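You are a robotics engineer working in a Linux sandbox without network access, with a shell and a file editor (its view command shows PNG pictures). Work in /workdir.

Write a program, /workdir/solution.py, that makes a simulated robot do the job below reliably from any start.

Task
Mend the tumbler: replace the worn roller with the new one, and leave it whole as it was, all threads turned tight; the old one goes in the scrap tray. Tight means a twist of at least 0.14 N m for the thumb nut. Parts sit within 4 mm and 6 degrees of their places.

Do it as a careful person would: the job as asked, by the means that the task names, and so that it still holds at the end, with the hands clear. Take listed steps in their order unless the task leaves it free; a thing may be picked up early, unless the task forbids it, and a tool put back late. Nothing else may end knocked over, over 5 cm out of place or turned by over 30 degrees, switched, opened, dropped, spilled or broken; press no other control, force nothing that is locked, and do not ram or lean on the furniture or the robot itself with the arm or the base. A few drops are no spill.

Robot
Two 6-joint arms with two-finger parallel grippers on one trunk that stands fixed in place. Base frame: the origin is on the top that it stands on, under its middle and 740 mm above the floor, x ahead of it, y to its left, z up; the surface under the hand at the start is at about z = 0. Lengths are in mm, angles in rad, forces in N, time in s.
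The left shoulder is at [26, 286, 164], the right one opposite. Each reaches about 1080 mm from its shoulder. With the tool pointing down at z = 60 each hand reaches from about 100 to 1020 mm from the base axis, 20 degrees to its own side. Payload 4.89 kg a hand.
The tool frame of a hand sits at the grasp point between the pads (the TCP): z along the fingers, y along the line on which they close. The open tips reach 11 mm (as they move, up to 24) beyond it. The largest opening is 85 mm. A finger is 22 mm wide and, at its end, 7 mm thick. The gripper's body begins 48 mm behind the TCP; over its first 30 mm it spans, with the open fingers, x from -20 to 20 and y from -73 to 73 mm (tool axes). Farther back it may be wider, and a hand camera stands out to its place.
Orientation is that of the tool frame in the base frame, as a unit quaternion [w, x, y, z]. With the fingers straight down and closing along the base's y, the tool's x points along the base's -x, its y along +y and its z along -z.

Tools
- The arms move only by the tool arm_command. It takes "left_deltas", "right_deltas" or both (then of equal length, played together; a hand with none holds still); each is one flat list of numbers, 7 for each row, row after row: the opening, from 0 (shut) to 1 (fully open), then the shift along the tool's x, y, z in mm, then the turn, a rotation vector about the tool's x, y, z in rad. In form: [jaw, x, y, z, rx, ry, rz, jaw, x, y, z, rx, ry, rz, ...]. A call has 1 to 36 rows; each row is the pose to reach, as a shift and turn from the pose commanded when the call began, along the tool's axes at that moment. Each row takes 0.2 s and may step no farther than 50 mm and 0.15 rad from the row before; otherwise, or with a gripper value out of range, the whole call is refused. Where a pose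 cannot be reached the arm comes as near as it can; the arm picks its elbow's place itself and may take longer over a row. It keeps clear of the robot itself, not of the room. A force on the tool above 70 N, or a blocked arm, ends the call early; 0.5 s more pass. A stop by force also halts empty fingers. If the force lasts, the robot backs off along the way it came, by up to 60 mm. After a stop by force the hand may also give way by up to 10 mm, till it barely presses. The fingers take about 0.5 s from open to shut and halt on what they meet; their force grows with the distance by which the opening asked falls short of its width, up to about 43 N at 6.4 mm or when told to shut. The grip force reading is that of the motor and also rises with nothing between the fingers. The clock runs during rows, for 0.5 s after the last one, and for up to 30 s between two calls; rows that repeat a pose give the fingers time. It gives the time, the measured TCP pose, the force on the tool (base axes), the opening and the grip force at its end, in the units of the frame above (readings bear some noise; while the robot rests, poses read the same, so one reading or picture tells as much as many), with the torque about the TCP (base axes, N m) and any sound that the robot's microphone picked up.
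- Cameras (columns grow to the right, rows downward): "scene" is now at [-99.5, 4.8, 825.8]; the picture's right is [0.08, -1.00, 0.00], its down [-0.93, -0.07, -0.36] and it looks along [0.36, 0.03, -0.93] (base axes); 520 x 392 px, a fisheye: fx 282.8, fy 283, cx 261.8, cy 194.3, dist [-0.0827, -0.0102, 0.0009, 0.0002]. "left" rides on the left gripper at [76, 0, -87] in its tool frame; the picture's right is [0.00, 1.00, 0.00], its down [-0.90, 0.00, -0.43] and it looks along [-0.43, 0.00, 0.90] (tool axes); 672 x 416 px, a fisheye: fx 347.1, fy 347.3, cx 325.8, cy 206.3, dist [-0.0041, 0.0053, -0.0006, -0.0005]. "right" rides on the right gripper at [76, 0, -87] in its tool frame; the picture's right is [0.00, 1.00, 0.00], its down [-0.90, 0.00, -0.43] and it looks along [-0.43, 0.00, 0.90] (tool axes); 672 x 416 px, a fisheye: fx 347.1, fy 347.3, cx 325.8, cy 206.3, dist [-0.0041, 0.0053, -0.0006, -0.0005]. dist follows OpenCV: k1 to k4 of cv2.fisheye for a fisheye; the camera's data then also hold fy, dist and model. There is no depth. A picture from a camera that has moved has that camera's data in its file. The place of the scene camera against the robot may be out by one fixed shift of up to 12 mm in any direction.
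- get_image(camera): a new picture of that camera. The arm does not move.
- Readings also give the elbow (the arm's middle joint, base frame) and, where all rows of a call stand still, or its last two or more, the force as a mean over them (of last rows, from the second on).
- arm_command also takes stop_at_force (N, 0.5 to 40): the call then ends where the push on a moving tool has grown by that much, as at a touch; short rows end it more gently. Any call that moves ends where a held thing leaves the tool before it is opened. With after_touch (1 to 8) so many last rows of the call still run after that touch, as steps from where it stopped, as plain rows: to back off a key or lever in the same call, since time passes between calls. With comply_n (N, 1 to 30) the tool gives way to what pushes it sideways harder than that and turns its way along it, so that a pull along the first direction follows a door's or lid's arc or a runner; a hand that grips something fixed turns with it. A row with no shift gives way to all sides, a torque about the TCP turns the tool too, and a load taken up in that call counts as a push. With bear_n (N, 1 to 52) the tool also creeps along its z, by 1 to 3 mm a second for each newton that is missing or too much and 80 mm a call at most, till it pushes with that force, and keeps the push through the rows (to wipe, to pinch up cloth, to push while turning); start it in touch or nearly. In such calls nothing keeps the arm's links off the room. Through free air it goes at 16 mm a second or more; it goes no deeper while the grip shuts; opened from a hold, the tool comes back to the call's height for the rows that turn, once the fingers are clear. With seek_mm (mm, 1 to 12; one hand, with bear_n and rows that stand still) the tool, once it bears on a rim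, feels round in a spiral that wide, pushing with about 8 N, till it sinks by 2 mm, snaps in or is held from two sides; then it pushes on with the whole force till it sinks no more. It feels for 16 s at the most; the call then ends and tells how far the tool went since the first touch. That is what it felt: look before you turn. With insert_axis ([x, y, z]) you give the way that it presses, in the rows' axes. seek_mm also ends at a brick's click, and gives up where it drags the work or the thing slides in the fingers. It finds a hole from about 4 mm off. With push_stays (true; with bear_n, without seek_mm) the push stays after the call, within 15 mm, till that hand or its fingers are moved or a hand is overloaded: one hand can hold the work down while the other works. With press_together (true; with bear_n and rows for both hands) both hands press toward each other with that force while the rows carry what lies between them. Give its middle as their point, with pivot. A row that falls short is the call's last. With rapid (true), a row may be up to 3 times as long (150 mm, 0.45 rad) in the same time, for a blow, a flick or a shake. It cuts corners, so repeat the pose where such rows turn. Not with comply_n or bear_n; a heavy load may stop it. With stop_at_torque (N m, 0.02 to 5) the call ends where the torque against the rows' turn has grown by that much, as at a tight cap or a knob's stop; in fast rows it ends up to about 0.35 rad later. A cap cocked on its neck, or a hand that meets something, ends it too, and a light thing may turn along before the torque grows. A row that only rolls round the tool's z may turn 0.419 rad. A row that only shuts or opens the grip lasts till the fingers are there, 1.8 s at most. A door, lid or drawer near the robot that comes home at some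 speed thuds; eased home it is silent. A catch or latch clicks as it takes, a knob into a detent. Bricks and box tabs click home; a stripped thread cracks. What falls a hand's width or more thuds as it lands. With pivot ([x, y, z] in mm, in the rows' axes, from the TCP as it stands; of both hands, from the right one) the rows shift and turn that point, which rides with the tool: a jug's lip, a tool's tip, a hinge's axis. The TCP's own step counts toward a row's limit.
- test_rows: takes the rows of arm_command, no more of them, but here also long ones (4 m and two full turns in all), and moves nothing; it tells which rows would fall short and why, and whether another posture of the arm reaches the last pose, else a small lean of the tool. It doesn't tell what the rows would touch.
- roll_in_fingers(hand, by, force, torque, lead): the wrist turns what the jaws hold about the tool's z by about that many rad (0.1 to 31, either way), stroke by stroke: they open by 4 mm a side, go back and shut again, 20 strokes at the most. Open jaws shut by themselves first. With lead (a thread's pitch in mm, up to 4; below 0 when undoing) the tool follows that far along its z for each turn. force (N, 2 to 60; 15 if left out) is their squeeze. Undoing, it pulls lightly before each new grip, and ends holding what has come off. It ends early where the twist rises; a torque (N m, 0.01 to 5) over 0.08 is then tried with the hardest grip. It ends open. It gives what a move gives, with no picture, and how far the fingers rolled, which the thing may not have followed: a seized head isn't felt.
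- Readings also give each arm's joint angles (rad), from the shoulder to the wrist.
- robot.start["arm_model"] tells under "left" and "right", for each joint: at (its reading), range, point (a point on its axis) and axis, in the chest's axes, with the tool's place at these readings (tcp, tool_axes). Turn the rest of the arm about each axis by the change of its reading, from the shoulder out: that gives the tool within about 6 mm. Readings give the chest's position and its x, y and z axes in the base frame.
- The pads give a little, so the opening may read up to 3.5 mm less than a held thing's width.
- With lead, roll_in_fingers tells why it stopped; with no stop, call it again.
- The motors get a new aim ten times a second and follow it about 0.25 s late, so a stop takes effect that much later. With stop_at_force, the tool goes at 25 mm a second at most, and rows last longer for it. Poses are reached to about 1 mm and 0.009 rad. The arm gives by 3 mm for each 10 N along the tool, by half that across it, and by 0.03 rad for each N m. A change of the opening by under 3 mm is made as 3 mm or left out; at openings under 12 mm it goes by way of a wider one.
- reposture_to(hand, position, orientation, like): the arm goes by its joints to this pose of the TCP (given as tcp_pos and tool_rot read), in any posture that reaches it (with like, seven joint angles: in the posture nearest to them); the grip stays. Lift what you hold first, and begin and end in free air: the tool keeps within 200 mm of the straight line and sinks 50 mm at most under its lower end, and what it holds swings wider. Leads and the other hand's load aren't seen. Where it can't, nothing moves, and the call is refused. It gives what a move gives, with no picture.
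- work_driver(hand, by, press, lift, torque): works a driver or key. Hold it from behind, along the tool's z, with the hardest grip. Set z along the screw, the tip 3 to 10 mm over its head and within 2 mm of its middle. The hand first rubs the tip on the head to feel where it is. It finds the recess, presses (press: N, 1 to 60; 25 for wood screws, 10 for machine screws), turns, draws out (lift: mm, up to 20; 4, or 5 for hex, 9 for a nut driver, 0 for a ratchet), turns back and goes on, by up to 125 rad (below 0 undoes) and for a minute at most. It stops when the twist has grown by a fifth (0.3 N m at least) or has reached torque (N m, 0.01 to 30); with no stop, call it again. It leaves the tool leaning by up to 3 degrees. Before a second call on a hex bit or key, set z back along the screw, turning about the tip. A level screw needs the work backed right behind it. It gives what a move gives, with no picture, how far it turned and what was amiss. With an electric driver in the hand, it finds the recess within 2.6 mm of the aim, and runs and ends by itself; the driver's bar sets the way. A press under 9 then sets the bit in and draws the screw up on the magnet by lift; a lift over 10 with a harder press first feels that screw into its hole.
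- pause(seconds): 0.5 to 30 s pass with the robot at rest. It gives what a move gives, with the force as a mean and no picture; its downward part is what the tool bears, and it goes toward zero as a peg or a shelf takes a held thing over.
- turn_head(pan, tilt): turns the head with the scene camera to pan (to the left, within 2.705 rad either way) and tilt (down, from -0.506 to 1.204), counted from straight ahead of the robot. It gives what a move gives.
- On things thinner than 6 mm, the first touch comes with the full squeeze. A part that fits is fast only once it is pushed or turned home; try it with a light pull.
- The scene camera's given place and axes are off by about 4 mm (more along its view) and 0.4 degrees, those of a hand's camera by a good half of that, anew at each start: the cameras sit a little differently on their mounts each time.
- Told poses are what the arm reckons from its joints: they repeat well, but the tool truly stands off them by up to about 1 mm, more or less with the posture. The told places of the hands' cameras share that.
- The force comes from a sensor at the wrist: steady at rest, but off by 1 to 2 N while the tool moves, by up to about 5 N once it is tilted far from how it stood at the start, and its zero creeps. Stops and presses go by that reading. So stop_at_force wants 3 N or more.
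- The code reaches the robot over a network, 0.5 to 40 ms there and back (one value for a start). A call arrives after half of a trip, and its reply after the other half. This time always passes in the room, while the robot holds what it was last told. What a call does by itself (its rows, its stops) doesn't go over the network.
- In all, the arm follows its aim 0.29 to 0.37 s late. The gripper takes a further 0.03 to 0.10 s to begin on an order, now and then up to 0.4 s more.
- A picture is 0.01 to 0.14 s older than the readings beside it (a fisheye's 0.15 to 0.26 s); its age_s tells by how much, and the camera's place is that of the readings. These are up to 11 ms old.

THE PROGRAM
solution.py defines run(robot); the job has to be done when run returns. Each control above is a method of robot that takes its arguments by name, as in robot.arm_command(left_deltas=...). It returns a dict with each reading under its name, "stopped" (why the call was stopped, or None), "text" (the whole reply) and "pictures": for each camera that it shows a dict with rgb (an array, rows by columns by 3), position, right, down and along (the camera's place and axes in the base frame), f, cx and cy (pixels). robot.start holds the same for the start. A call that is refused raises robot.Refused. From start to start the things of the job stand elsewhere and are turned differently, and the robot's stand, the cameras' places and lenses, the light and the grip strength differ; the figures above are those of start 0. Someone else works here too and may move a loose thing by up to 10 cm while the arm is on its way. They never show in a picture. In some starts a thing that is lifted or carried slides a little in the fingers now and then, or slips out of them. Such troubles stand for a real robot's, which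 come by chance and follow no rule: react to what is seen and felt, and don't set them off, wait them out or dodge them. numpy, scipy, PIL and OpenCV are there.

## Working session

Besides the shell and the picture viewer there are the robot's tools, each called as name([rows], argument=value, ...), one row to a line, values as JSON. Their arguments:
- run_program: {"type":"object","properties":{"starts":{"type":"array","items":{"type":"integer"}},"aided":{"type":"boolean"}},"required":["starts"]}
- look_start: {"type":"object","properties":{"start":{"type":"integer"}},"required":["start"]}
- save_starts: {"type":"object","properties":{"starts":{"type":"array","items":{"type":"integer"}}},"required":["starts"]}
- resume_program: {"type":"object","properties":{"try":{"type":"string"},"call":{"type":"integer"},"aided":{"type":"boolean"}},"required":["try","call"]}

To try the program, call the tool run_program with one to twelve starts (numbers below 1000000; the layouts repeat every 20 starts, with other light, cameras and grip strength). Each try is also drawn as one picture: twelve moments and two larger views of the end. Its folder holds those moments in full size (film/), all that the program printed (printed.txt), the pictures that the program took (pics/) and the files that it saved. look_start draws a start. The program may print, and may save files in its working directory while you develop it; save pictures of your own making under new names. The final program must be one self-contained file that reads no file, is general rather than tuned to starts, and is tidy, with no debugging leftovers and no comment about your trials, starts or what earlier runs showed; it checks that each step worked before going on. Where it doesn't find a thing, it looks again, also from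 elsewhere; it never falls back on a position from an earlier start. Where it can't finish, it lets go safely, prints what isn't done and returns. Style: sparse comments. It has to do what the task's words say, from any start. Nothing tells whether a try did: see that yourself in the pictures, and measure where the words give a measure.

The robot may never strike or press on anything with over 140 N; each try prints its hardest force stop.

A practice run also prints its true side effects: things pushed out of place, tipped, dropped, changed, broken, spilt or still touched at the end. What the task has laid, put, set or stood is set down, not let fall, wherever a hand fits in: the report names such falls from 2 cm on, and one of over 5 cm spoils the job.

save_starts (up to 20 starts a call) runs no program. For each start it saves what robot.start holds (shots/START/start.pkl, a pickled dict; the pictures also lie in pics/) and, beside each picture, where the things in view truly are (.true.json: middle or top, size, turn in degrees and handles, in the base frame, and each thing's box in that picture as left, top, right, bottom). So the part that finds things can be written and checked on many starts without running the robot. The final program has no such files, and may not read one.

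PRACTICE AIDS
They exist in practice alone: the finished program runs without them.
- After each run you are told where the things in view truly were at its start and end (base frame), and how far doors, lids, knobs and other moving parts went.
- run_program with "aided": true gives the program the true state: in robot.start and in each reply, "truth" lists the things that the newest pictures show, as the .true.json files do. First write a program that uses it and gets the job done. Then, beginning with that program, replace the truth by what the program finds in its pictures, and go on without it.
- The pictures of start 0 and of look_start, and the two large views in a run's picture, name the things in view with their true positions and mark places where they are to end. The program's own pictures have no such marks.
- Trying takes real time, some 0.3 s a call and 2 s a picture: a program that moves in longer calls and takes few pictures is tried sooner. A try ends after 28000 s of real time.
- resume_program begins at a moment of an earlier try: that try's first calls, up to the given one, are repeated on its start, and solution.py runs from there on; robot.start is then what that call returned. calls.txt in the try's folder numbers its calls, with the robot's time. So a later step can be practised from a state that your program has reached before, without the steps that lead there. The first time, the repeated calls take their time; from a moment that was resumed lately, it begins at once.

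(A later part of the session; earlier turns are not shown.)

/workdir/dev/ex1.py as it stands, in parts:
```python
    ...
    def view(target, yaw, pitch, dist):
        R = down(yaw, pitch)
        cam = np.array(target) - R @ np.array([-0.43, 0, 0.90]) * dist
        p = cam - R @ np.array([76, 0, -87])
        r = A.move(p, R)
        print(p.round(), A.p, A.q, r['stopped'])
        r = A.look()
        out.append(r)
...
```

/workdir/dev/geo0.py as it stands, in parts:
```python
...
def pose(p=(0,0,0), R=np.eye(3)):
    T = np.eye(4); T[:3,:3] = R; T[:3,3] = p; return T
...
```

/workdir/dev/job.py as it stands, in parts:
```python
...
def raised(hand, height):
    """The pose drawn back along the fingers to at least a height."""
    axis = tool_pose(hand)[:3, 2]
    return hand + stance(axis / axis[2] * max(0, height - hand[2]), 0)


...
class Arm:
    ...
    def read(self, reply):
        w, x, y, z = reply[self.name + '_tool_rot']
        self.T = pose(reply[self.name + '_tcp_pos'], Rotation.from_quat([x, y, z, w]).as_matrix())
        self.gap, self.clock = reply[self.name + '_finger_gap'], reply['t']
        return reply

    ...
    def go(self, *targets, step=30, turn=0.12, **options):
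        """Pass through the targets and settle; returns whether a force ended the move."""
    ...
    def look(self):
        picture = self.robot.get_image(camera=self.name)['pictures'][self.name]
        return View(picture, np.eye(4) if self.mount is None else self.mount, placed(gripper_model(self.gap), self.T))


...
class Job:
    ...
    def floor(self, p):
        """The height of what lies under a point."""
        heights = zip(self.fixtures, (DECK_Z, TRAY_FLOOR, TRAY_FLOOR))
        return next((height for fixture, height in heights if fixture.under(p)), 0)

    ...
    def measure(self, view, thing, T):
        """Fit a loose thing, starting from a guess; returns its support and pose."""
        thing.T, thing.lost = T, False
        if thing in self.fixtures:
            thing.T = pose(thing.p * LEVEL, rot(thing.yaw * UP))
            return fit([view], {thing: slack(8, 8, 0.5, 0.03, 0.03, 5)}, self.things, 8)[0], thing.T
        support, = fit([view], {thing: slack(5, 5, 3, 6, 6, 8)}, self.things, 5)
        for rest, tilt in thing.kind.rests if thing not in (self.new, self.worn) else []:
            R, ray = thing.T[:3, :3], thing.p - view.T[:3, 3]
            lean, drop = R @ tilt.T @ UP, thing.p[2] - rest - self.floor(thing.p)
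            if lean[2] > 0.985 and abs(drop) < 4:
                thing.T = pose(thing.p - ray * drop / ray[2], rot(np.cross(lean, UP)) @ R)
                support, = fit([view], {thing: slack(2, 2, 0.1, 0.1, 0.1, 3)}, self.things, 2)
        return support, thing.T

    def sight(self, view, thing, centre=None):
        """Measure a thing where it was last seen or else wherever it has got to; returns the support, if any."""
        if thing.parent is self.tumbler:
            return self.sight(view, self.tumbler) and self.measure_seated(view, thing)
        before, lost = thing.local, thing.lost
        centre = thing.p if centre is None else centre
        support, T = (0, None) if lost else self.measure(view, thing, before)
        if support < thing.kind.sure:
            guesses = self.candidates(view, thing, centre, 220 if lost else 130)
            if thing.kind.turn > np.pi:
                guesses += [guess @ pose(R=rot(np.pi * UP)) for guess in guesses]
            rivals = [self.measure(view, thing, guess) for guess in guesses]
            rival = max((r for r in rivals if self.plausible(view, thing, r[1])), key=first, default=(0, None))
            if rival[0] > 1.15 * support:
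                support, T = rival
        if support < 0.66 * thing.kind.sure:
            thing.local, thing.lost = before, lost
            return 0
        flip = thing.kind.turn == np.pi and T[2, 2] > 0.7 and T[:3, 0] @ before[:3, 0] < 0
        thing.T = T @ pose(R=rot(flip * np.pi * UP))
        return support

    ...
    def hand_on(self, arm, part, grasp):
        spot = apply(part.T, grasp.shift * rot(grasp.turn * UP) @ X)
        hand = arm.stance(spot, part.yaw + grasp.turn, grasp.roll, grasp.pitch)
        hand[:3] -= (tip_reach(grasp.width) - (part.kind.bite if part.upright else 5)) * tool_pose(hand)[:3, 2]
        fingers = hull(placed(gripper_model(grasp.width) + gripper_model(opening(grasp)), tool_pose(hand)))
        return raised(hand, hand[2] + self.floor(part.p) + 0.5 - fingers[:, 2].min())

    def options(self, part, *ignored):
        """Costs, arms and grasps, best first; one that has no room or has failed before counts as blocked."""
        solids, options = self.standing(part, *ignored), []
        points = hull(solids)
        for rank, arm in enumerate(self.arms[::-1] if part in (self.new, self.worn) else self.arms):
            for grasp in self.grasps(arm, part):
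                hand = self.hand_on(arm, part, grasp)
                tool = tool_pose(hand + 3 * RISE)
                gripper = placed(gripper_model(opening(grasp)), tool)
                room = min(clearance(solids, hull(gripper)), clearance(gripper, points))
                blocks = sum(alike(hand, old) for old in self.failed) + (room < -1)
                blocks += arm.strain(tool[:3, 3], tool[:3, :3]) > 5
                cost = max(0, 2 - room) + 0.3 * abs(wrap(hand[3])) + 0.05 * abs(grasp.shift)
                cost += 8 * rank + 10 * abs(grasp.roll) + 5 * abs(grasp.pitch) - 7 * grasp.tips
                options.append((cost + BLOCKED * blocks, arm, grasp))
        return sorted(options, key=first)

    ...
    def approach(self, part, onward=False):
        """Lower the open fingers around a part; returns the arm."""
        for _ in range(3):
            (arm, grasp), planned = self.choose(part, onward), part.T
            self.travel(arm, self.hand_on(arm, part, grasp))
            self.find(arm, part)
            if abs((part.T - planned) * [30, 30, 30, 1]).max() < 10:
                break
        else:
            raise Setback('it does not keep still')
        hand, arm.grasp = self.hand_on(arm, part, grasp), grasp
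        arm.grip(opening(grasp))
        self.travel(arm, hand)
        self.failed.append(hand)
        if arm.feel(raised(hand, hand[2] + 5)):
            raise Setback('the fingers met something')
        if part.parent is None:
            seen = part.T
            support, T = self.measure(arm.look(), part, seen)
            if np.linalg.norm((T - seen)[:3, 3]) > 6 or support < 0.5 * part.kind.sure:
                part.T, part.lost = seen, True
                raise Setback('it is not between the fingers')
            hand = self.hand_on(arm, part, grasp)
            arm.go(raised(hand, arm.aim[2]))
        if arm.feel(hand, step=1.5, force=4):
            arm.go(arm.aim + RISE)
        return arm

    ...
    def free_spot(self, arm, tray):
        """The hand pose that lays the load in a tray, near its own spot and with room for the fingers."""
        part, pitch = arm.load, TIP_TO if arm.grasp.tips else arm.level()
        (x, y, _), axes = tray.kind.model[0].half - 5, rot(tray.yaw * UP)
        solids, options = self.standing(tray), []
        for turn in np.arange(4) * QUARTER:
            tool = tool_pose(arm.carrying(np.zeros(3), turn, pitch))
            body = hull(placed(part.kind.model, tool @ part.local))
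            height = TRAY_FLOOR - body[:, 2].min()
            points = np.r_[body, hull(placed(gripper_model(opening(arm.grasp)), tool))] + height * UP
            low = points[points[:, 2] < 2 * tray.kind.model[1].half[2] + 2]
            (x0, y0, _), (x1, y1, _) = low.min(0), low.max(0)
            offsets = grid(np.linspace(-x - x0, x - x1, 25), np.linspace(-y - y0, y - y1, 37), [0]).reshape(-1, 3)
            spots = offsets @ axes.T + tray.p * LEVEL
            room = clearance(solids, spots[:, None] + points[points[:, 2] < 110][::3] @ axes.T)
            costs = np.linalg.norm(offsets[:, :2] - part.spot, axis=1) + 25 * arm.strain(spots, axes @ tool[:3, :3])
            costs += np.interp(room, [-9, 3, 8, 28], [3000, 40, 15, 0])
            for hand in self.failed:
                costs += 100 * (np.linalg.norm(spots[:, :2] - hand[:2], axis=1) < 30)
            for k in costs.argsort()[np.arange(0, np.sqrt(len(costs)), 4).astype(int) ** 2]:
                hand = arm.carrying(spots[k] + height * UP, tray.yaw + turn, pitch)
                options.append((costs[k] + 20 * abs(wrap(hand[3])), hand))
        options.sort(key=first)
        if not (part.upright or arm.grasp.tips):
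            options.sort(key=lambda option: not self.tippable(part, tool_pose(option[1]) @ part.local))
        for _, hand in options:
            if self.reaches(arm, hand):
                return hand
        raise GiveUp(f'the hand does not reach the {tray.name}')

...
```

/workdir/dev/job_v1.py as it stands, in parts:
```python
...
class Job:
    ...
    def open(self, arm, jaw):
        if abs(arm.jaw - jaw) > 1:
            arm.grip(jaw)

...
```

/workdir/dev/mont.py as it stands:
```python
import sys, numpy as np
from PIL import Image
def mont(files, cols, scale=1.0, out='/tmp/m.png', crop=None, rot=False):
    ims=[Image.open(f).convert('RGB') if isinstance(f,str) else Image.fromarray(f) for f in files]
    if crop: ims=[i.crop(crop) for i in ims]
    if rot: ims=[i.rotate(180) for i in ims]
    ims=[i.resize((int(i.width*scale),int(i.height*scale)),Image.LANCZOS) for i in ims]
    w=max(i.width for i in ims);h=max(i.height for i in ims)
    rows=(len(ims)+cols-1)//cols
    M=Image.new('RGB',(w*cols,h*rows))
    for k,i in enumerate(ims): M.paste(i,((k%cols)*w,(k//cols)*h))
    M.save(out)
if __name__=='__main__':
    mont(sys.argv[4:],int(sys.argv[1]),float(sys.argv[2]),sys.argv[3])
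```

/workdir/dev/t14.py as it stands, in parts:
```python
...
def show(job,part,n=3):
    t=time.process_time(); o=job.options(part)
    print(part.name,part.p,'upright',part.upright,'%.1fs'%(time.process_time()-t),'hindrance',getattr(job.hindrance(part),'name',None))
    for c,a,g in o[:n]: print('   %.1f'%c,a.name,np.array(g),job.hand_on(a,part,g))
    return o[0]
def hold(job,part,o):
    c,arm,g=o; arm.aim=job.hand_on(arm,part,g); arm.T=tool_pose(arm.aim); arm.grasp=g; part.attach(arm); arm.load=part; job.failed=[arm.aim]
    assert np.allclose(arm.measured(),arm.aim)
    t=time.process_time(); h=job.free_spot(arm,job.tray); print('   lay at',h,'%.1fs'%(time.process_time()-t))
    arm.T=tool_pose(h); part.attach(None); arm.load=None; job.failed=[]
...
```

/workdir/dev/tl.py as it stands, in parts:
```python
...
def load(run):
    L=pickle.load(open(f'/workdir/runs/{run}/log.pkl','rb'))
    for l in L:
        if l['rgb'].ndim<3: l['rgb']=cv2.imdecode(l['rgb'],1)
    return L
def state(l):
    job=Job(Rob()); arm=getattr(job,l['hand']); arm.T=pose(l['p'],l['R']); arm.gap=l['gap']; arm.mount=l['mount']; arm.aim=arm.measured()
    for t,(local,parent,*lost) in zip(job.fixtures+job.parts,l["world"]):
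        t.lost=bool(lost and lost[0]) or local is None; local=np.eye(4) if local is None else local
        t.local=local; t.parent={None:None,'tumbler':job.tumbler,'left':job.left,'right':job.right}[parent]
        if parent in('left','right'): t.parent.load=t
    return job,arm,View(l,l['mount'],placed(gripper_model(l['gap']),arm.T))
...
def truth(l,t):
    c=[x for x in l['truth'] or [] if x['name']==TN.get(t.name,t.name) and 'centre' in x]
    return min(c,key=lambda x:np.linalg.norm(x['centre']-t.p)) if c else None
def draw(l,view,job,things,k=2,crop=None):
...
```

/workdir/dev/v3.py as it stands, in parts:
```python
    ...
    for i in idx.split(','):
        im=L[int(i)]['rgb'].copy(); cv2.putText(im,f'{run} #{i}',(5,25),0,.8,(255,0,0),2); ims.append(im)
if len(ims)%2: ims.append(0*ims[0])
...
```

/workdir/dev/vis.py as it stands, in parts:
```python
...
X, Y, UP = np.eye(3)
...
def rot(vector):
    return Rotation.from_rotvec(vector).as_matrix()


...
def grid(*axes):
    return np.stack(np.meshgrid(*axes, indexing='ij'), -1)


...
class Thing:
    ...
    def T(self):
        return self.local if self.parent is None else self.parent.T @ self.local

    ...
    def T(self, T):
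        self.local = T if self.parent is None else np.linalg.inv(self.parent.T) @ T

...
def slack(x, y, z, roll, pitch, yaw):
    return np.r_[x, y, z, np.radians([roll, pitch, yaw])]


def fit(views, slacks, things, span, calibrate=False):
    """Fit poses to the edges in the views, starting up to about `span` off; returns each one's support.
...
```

```bash
cd /workdir/runs; for s in 10 12 14; do echo ==== $s; grep -A70 "INJECTED drop" 022_start$s/out.txt | cut -c1-170 | grep -v "sight tumbler\|sight parts tray" | tail -42; done; cd ../dev; cat > v5.py <<'E'
from tl import *
ims=[]
for a in sys.argv[1:]:
    run,idx=a.split(':'); L=load(run)
    for i in idx.split(','):
        l=L[int(i)]; job,arm,v=state(l); ts=[t for t in job.parts if t.name in l['tag'] and t.parent is not job.tumbler] or job.parts
        ts.sort(key=lambda t:np.linalg.norm((t.p-arm.T[:3,3])[:2]))
        im=draw(l,v,job,ts,2,330).copy(); cv2.putText(im,f'{run} #{i}',(5,25),0,.8,(255,0,0),2); ims.append(im)
while len(ims)%2: ims.append(0*ims[0])
cv2.imwrite('/tmp/m.png',np.vstack([np.hstack(ims[k:k+2]) for k in range(0,len(ims),2)])[...,::-1])
E
python v5.py 022_start1:56,57,65,66
```

```text
==== 10
959 == locate keeper
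  959 #50 sight keeper True q [0.54, 0.55, '..', 39, 0.84] [ 253.6 -244.3   12. ] err [ 0.6 -0.3  0. ] -7 tilt 90/90
959 == install keeper
  972 #51 sight keeper True q [0.82, 0.65, '..', 42, 0.82] [ 254.3 -245.8   12. ] err [ 1.3 -1.8  0. ] -6 tilt 90/90
install keeper: it is not between the fingers
986 == locate keeper
  991 #53 sight keeper True q [0.47, 0.53, '..', 41, 0.79] [ 254.1 -245.5   12. ] err [ 1.1 -1.5  0. ] -7 tilt 90/90
  1002 #54 sight keeper True q [0.37, 0.36, '..', 40, 0.8] [ 253.2 -243.5   12. ] err [0.2 0.5 0. ] -7 tilt 90/90
  1014 #55 sight keeper False q [0.33, 0.33, '..', 36, 0.36] [ 253.2 -243.5   12. ] err [0.2 0.5 0. ] -7 tilt 90/90
  1026 #56 sight keeper True q [0.36, 0.36, '..', 39, 0.81] [ 253.1 -243.    12. ] err [0.1 1.  0. ] -7 tilt 90/90
1026 == install keeper
  1036 #57 sight keeper True q [0.6, 0.55, '..', 42, 0.79] [ 254.1 -245.5   12. ] err [ 1.1 -1.5  0. ] -7 tilt 90/90
install keeper: it is not between the fingers
1047 == locate keeper
  1053 #59 sight keeper True q [0.45, 0.53, '..', 41, 0.83] [ 254.2 -245.3   12. ] err [ 1.2 -1.3  0. ] -7 tilt 90/90
  1063 #60 sight keeper True q [0.37, 0.37, '..', 39, 0.81] [ 253.1 -243.5   12. ] err [0.1 0.5 0. ] -7 tilt 90/90
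  1074 #61 sight keeper False q [0.32, 0.32, '..', 38, 0.37] [ 253.1 -243.5   12. ] err [0.1 0.5 0. ] -7 tilt 90/90
1074 == install keeper
  1086 #62 sight keeper True q [0.64, 0.51, '..', 41, 0.81] [ 253.  -244.6   16.4] err [ 0.  -0.6  4.4] -7 tilt 88/90
  #63 around keeper right [0.47] yaw -0.89 [ 0.   3.1 -0.  -0.  10.3  0. ] err [-1.1  2.5  6.9] -7 tilt 89/90
  took [-0.1  0.  20.4] gap 10.8
   1122 r [ 283.3 -241.1   39.4] f [0.7 1.4 0.4] gap 10.8 | row 7 (right): the force on the tool changed 
  release at [ 283.4 -241.2   19. ]
  1126 #65 sight keeper True q [0.8] [ 284.5 -238.4   17.3] err [-1.5  0.6  5.3] -47 tilt 86/90
1126 == install keeper
  1128 #66 sight keeper True q [0.8] [ 284.6 -238.6   16.4] err [-1.4  0.4  4.4] -47 tilt 84/90
  #67 around keeper right [0.56] yaw -0.01 [ 0.   3.1 -0.   0.  11.5  0. ] err [-2.4  0.3  4.6] -47 tilt 85/90
  took [ 0.6 -0.  20.6] gap 10.8
   1165 r [ 255.5 -243.7   37.2] f [0.3 1.6 0.4] gap 10.8 | row 11 (right): the force on the tool change 
  release at [ 254.9 -243.9   16.6]
  1168 #69 sight keeper True q [0.79, 0.59, '..', 39, 0.79] [ 257.8 -240.6   12. ] err [0.8 0.4 0. ] -46 tilt 90/90
1168 == install keeper
  1176 #70 sight keeper True q [0.69, 0.63, '..', 41, 0.69] [ 258.  -240.5   12. ] err [1.  0.5 0. ] -46 tilt 90/90
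  #71 around keeper right [0.51] yaw -0.02 [ 0.   3.1 -0.   0.  10.3  0. ] err [-1.8  0.7  5.1] -46 tilt 89/90
  took [-0.7  0.  19.7] gap 11.2
   1210 r [ 252.  -262.9   47.7] f [0.8 1.4 0.6] gap 10.8 | row 23 (right): the force on the tool change 
install keeper: it does not come to rest in the tray
1210 == remove keeper
1210 == remove keeper
Stopped: too many tries have failed. Not done: remove keeper, install keeper, install keeper, install thumb nut, tighten thumb nut, install thumb nut, tighten thumb nut, 
   1214 r [ 251.9 -262.8   47.5] f [0.8 1.2 0.5] gap 10.8 | row 2 (right): the force on the tool changed 
  release at [ 251.9 -262.1   27.8]
==== 12
  1333 #84 sight keeper True q [0.75] [62.2 -0.5 83.2] err [ 0.4 -0.4  0.1] 0 tilt 0/0
1333 == install thumb nut
--
INJECTED drop thumb nut [192.4 121.3 143.5  -0.4   0.    0. ]
   1356 r [139.6 110.5 143. ] f [ 0.3  0.  -0.2] gap 33.1 |  ['heard: thud']
install thumb nut: injected drop
1356 == locate thumb nut
  1366 #87 sight thumb nut True q [0.39, 0.41, '..', 16, 0.77] [195.7  93.6  10.5] err [-0.3 -1.4 -0.5] 0 tilt 90/90
1366 == install thumb nut
  1374 #88 sight thumb nut True q [0.72, 0.68] [196.4  94.7  10.5] err [ 0.4 -0.3 -0.5] 0 tilt 90/90
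  #89 around thumb nut right [0.68, 0.69] yaw 0.74 [ 0.   4.7 -0.   0.  20.9  1. ] err [ 0.4  0.  -0.5] 0 tilt 90/90
  took [-0.3  0.  19.1] gap 21.6
   1411 r [ 366.6 -270.8   28.5] f [-0.1  0.1  0.5] gap 21.6 | row 12 (right): the force on the tool change 
  release at [ 366.5 -284.2   14.9]
  1416 #91 sight thumb nut True q [0.77, 0.75, '..', 8, 0.77] [ 368.5 -276.6   10. ] err [-0.5  0.4 -0. ] 0 tilt 0/0
1416 == install thumb nut
  1423 #92 sight thumb nut True q [0.77, 0.74] [ 368.3 -277.    10. ] err [-0.7 -0.  -0. ] 0 tilt 0/0
  #93 around thumb nut right [0.69, 0.69] yaw -1.05 [ 0.   2.1 -0.   0.  20.9  0. ] err [-0.3 -0.1  0. ] 0 tilt 0/0
  took [ 0.9 -0.  20. ] gap 22.0
INJECTED drop thumb nut [126.6  48.3 143.    0.    0.    0. ]
install thumb nut: injected drop
1442 == locate thumb nut
  1452 #94 sight thumb nut True q [0.35, 0.34, '..', 20, 0.65] [112.5 102.4  10.5] err [ 0.5 -0.6 -0.5] 0 tilt 90/90
  1457 #95 sight thumb nut True q [0.37, 0.37, '..', 16, 0.52] [112.7 102.8  10.5] err [ 0.7 -0.2 -0.5] 0 tilt 90/90
1457 == install thumb nut
  1466 #96 sight thumb nut True q [0.61, 0.6, '..', 19, 0.61] [112.6 103.2  10.5] err [ 0.6  0.2 -0.5] 0 tilt 90/90
install thumb nut: it is not between the fingers
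1475 == locate thumb nut
  1488 #98 sight thumb nut True q [0.0, 0.0, '..', 20, 0.63] [111.9 102.   10.5] err [-0.1 -1.  -0.5] 0 tilt 90/90
  1493 #99 sight thumb nut True q [0.27, 0.28, '..', 20, 0.6] [112.9 102.8  10.5] err [ 0.9 -0.2 -0.5] 0 tilt 90/90
1493 == install thumb nut
  1502 #100 sight thumb nut True q [0.52, 0.52, '..', 22, 0.52] [112.5 103.3  10.5] err [ 0.5  0.3 -0.5] 0 tilt 90/90
install thumb nut: it is not between the fingers
1511 == locate thumb nut
  1523 #102 sight thumb nut True q [0.0, 0.0, '..', 20, 0.64] [111.9 102.1  10.5] err [-0.1 -0.9 -0.5] 0 tilt 90/90
  1529 #103 sight thumb nut True q [0.32, 0.3, '..', 18, 0.58] [112.6 103.1  10.5] err [ 0.6  0.1 -0.5] 0 tilt 90/90
1529 == install thumb nut
  1538 #104 sight thumb nut True q [0.53, 0.53, '..', 20, 0.53] [112.6 103.7  10.5] err [ 0.6  0.7 -0.5] 0 tilt 90/90
install thumb nut: it is not between the fingers
1546 == locate thumb nut
1546 == locate thumb nut
Stopped: too many tries have failed. Not done: locate thumb nut, install thumb nut, tighten thumb nut, install thumb nut, tighten thumb nut, install barrel, inspect worn 
==== 14
818 == remove worn roller
--
INJECTED drop keeper [ 308.2 -182.1  149.1   -0.     0.    -0. ]
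   936 r [ 314.9 -113.2  148.9] f [-0.7 -1.3  0.3] gap 27.6 |  ['heard: thud']
install keeper: injected drop
936 == locate keeper
  936 #49 sight keeper True q [0.78, 0.74, '..', 15, 0.8] [ 312.8 -162.5    8. ] err [-0.2 -0.5  0. ] 0 tilt 180/180
936 == install keeper
  949 #50 sight keeper True q [0.56, 0.53, '..', 34, 0.56] [ 312.7 -161.8    8. ] err [-0.3  0.2  0. ] 0 tilt 180/180
  #51 around keeper right [0.35, 0.34] yaw 0.86 [ 0.   4.7  0.   0.  72.3  0. ] err [0.1 0.4 0.1] 0 tilt 180/180
  took [ 0.4  0.  10.6] gap 72.1
   987 r [ 314.3 -263.4   23. ] f [-0.5 -0.9  0.9] gap 72.1 | row 10 (right): the force on the tool change 
  release at [ 314.2 -263.8   12.4]
  991 #53 sight keeper True q [0.69] [ 313.8 -263.1   11.3] err [-1.2  1.9 -0.7] -2 tilt 163/180
991 == install keeper
  993 #54 sight keeper True q [0.7] [ 314.1 -263.3   11.1] err [-0.9  1.7 -0.9] -1 tilt 164/180
install keeper: it is not between the fingers
1000 == locate keeper
  1006 #56 sight keeper True q [0.32, 0.33, '..', 29, 0.51] [ 314.  -264.6    7.3] err [-1.   0.4 -4.7] -1 tilt 2/180
  1016 #57 sight keeper True q [0.77, 0.48, '..', 20, 0.8] [ 314.7 -264.3   12. ] err [-0.3  0.7 -0. ] -1 tilt 180/180
1016 == install keeper
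  1027 #58 sight keeper True q [0.59, 0.58, '..', 40, 0.7] [ 314. -264.   12.] err [-1.  1.  0.] -1 tilt 180/180
  #59 around keeper right [0.52, 0.46] yaw 1.57 [ 0.   1.6  0.  -0.5 72.3  1. ] err [-0.8  2.3  0.1] -0 tilt 180/180
  took [ 0.2  0.  16.3] gap 72.1
   1065 r [ 348.3 -228.    59.4] f [-0.7 -1.   0.6] gap 72.1 | row 28 (right): the force on the tool change 
install keeper: it does not come to rest in the tray
1065 == remove keeper
   1094 r [ 326.9 -238.7   24.7] f [ 0.6 -0.7  1. ] gap 72.1 | row 11 (right): the force on the tool change 
  release at [ 326.9 -226.8   13.6]
  1099 #62 sight keeper True q [0.37, 0.38, '..', 34, 0.6] [ 326.6 -228.8   12. ] err [-0.4  0.2  0. ] 7 tilt 90/90
  1110 #63 sight keeper True q [0.48, 0.49, '..', 24, 0.78] [ 327.3 -229.    12. ] err [0.3 0.  0. ] 7 tilt 90/90
1110 == install keeper
  1120 #64 sight keeper True q [0.76] [ 326.5 -226.6   11.2] err [-0.5  2.4 -0.8] 7 tilt 75/90
install keeper: it is not between the fingers
1127 == locate keeper
  1132 #66 sight keeper True q [0.28, 0.45, '..', 30, 0.81] [ 326.3 -226.4   10. ] err [-0.7  2.6 -2. ] 7 tilt 75/90
1132 == install keeper
  1142 #67 sight keeper True q [0.8] [ 326.2 -226.1    9.9] err [-0.8  2.9 -2.1] 7 tilt 75/90
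install keeper: it is not between the fingers
1149 == locate keeper
1149 == locate keeper
Stopped: too many tries have failed. Not done: locate keeper, install keeper, install keeper, install thumb nut, tighten thumb nut, install thumb nut, tighten thumb nut, 
```

View /tmp/m.png

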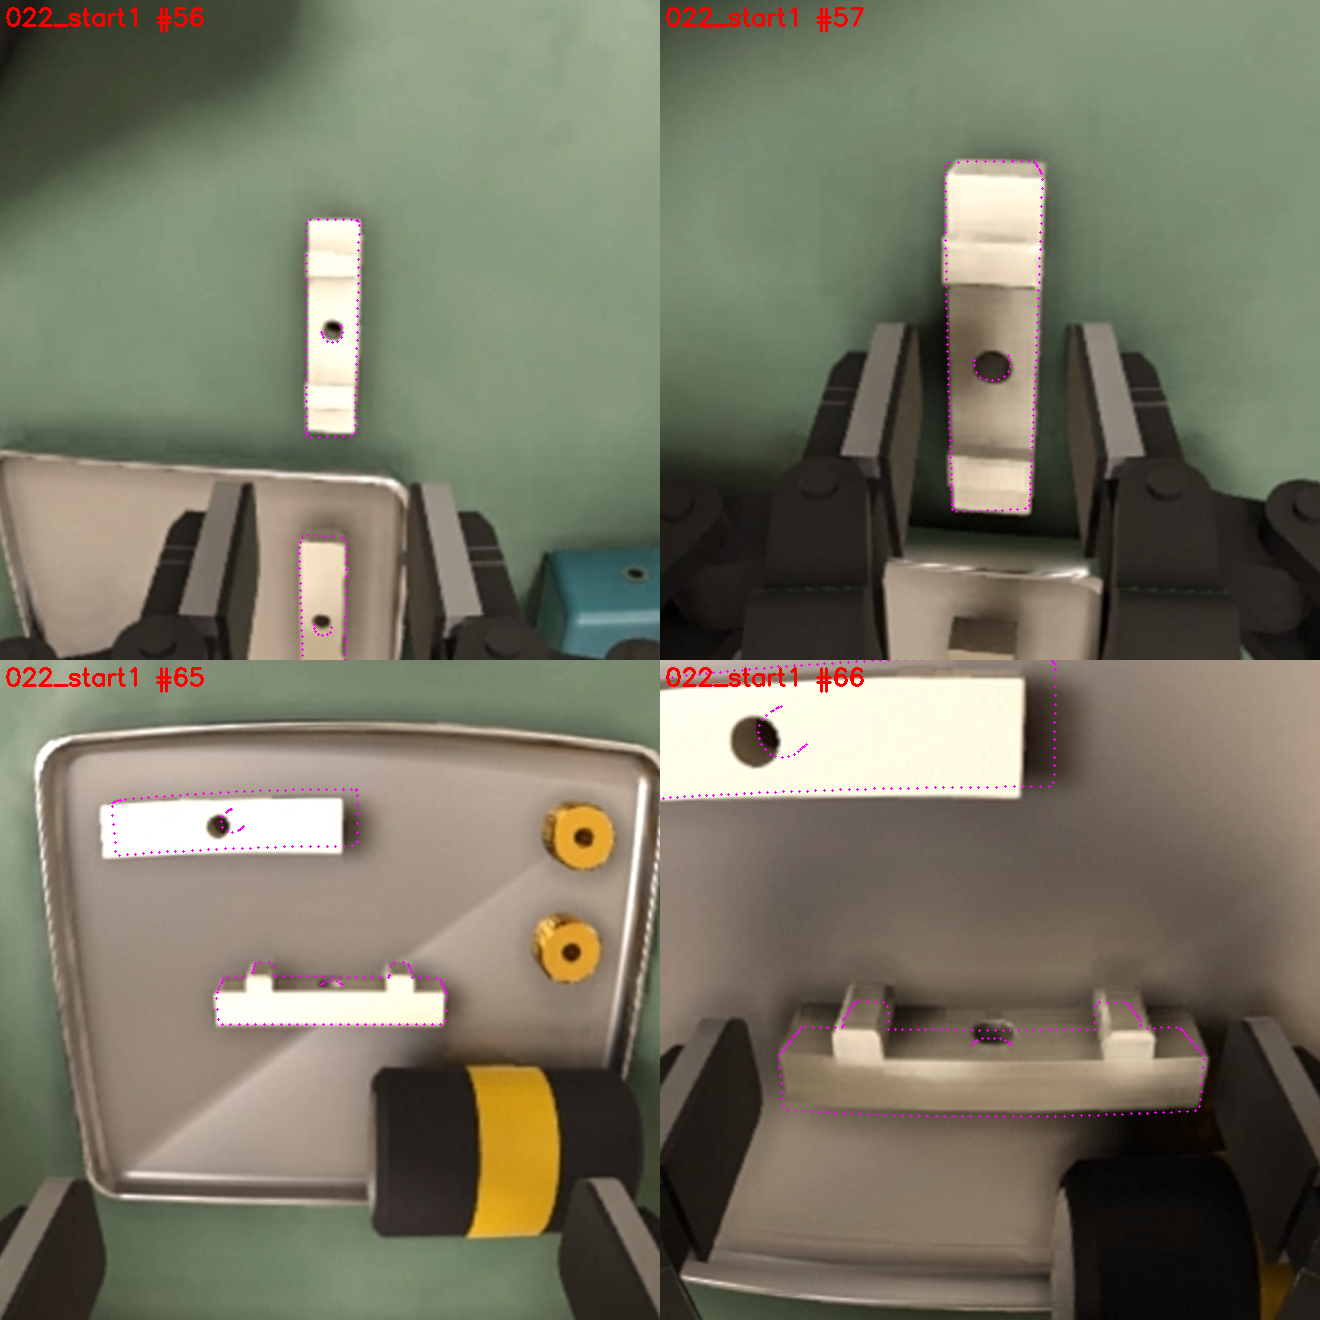

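```bash
cd /workdir/dev; python - <<'E'
s=open('job.py').read()
old=s[s.index("        support, = fit([view], {thing: slack(5, 5, 3, 6, 6, 8)}"):s.index("    def sight(")]
new='''        support, T = fit([view], {thing: slack(5, 5, 3, 6, 6, 8)}, self.things, 5)[0], thing.T
        for rest, tilt in thing.kind.rests if thing not in (self.new, self.worn) else []:
            R, p = T[:3, :3], T[:3, 3]
            lean, drop, ray = R @ tilt.T @ UP, p[2] - rest - self.floor(p), p - view.T[:3, 3]
            if lean[2] > 0.93 and abs(drop) < 8:
                thing.T = pose(p - ray * drop / ray[2], rot(np.cross(lean, UP)) @ R)
                flat, = fit([view], {thing: slack(3, 3, 0.1, 0.1, 0.1, 3)}, self.things, 3)
                if flat > support - 0.2:
                    return flat, thing.T
        return support, T

'''
s=s.replace(old,new)
old=s[s.index("            seen = part.T\n"):s.index("            hand = self.hand_on(arm, part, grasp)\n            arm.go(raised(hand, arm.aim[2]))")]
new='''            seen = part.T
            support, T = self.measure(arm.look(), part, seen)
            part.T = T if support > 0.8 * part.kind.sure and np.linalg.norm((T - seen)[:3, 3]) < 6 else seen
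'''
s=s.replace(old,new)
s=s.replace("""            offsets = grid(np.linspace(""","""            if x1 - x0 > 2 * x or y1 - y0 > 2 * y:
                continue
            offsets = grid(np.linspace(""")
open('job.py','w').write(s)
E
cat > t17.py <<'E'
from tl import *
import re,glob,os
def err(l,t):
    x=truth(l,t); return 'err %s tilt %.0f/%s'%((t.p-x['centre']).round(1),np.degrees(np.arccos(np.clip(t.T[2,2],-1,1))),x.get('tilt')) if x else ''
for a in sys.argv[1:]:
    run,idx=a.split(':'); L=load(run)
    for i in idx.split(','):
        l=L[int(i)]; job,arm,v=state(l); ts=[t for t in job.parts if t.name in l['tag'] and t.parent is None]
        t=min(ts,key=lambda t:np.linalg.norm((t.p-arm.T[:3,3])[:2])-1000*t.lost)
        q=job.sight(v,t); print(run,i,t.name,'%.2f'%q,err(l,t),flush=True)
E
(python t17.py 022_start1:54,55,56,60,63,64,65,67 022_start14:49,50,53,54,56,57,58,62,63,64,66 > /tmp/a.txt &  python t17.py 022_start10:50,51,53,54,55,56,62,65,66,69,70 022_start12:87,94,95,96,98,100 > /tmp/b.txt; wait); cat /tmp/a.txt /tmp/b.txt
```

```text
022_start1 54 keeper 0.61 err [ 1.3 -0.9  0. ] tilt 180/180
022_start1 55 keeper 0.80 err [ 0.7 -0.6  0.6] tilt 11/180
022_start1 56 keeper 0.86 err [ 1.4 -0.6 -0. ] tilt 180/180
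022_start1 60 keeper 0.62 err [-0.1 -0.  -0. ] tilt 0/0
022_start1 63 keeper 0.50 err [0.7 0.1 0. ] tilt 90/90
022_start1 64 keeper 0.72 err [1.  0.4 0. ] tilt 90/90
022_start1 65 keeper 0.85 err [ 0.2 -2.4 -0.7] tilt 72/90
022_start1 67 keeper 0.83 err [ 0.4 -2.7 -1.3] tilt 73/90
022_start14 49 keeper 0.77 err [-0.2 -0.5  0. ] tilt 180/180
022_start14 50 keeper 0.53 err [-0.2  0.2  0. ] tilt 180/180
022_start14 53 keeper 0.66 err [-0.9  0.8 -5.6] tilt 2/180
022_start14 54 keeper 0.61 err [-1.1  3.1 -5.5] tilt 20/180
022_start14 56 keeper 0.51 err [-1.   0.7 -0. ] tilt 180/180
022_start14 57 keeper 0.78 err [-0.3  0.7 -0. ] tilt 180/180
022_start14 58 keeper 0.54 err [101.5  30.6  -0. ] tilt 0/90
022_start14 62 keeper 0.57 err [-0.4  0.2  0. ] tilt 90/90
022_start14 63 keeper 0.74 err [0.2 0.  0. ] tilt 90/90
022_start14 64 keeper 0.75 err [-0.6  2.4 -0.8] tilt 75/90
022_start14 66 keeper 0.79 err [-0.6  2.6 -1.9] tilt 75/90
022_start10 50 keeper 0.73 err [ 0.6 -0.3  0. ] tilt 90/90
022_start10 51 keeper 0.65 err [ 1.3 -1.8  0. ] tilt 90/90
022_start10 53 keeper 0.79 err [ 1.5 -1.7 -1.5] tilt 96/90
022_start10 54 keeper 0.80 err [ 1.9  1.1 -0.3] tilt 98/90
022_start10 55 keeper 0.00 err [0.2 0.5 0. ] tilt 90/90
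022_start10 56 keeper 0.81 err [0.1 1.1 0. ] tilt 90/90
022_start10 62 keeper 0.64 err [ 1.1 -1.7  0. ] tilt 90/90
022_start10 65 keeper 0.62 err [-0.5  0.7  0. ] tilt 90/90
022_start10 66 keeper 0.60 err [0.1 0.5 0. ] tilt 90/90
022_start10 69 keeper 0.59 err [0.8 0.4 0. ] tilt 90/90
022_start10 70 keeper 0.62 err [0.8 0.5 0. ] tilt 90/90
022_start12 87 thumb nut 0.74 err [-0.4 -1.4 -0.5] tilt 90/90
022_start12 94 thumb nut 0.59 err [ 0.4 -0.8 -0.5] tilt 90/90
022_start12 95 thumb nut 0.47 err [ 0.3 -0.1 -0.5] tilt 90/90
022_start12 96 thumb nut 0.54 err [ 0.6  0.2 -0.5] tilt 90/90
022_start12 98 thumb nut 0.55 err [-0.1 -1.1 -0.5] tilt 90/90
022_start12 100 thumb nut 0.46 err [ 0.6  0.3 -0.5] tilt 90/90
```

```bash
cd /workdir/dev; head -12 t14.py > t18.py; cat >> t18.py <<'E'
L=load('022_start10')
job,arm,v=state(L[58]); k=[x for x in job.keepers if not x.upright][0]; print(k.T); print([(p.name,p.p) for p in job.parts]); o=show(job,k,8); hold(job,k,o); print(k.T); show(job,k,8)
E
python t18.py; python v5.py 022_start10:51,55 022_start14:56 022_start12:97
```

```text
[[  -0.63    0.     -0.78  254.12]
 [   0.78   -0.     -0.63 -245.51]
 [  -0.     -1.      0.     12.01]
 [   0.      0.      0.      1.  ]]
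[('barrel', array([ 349.83, -344.25,   32.02])), ('thumb nut', array([ 371.97, -242.3 ,   10.  ])), ('thumb nut', array([ 371.72, -280.2 ,   10.  ])), ('keeper', array([ 291.3 , -284.82,   12.  ])), ('keeper', array([ 254.12, -245.51,   12.01])), ('worn roller', array([350.17, 163.05,  15.45])), ('new roller', array([279.56, -46.09,  70.61]))]
keeper [ 254.12 -245.51   12.01] upright False 0.1s hindrance None
   0.4 right [ 0.    3.14 -0.01 -0.   10.26  0.  ] [ 254.28 -245.37   31.5    -0.89   -0.01   -0.  ]
   0.8 right [ 0.    0.    0.01  0.   10.26  0.  ] [ 254.28 -245.37   31.5     2.25    0.01    0.  ]
   8.3 left [ 0.    3.14  0.    0.   10.26  0.  ] [ 254.12 -245.51   31.51   -0.89    0.      0.  ]
   8.7 left [ 0.    0.   -0.   -0.   10.26  0.  ] [ 254.12 -245.51   31.51   -4.03    0.      0.  ]
   106.0 right [ 0.    4.71 -0.    0.01 72.26  0.  ] [ 254.21 -245.43   22.67    0.68   -0.      0.01]
   106.5 right [ 0.    1.57  0.   -0.01 72.26  0.  ] [ 254.21 -245.43   22.67   -2.46    0.     -0.01]
   109.7 left [ 0.   -1.57  0.   -0.5  72.26  1.  ] [ 248.86 -249.8    24.44    0.68    0.     -0.5 ]
   113.8 left [ 0.    4.71  0.   -0.   72.26  0.  ] [ 254.12 -245.51   22.67    0.68    0.      0.  ]
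   lay at [ 312.24 -254.12   31.72   -0.      0.     -0.  ] 6.4s
[[  -0.63    0.     -0.78  254.12]
 [   0.78   -0.     -0.63 -245.51]
 [  -0.     -1.      0.     12.01]
 [   0.      0.      0.      1.  ]]
keeper [ 254.12 -245.51   12.01] upright False 0.1s hindrance None
   100.3 right [ 0.    3.14  0.    0.   10.26  0.  ] [ 254.12 -245.51   31.51   -0.89    0.      0.  ]
   100.7 right [ 0.    0.    0.    0.   10.26  0.  ] [ 254.12 -245.51   31.51    2.25    0.      0.  ]
   105.8 right [ 0.    4.71  0.    0.   72.26  0.  ] [ 254.12 -245.51   22.67    0.68    0.      0.  ]
   106.3 right [ 0.    1.57  0.    0.   72.26  0.  ] [ 254.12 -245.51   22.67   -2.46    0.      0.  ]
   108.3 left [ 0.    3.14  0.    0.   10.26  0.  ] [ 254.12 -245.51   31.51   -0.89    0.      0.  ]
   108.7 left [ 0.    0.    0.    0.   10.26  0.  ] [ 254.12 -245.51   31.51   -4.03    0.      0.  ]
   109.7 left [ 0.   -1.57  0.   -0.5  72.26  1.  ] [ 248.86 -249.8    24.44    0.68    0.     -0.5 ]
   113.8 left [ 0.    4.71  0.    0.   72.26  0.  ] [ 254.12 -245.51   22.67    0.68    0.      0.  ]
```

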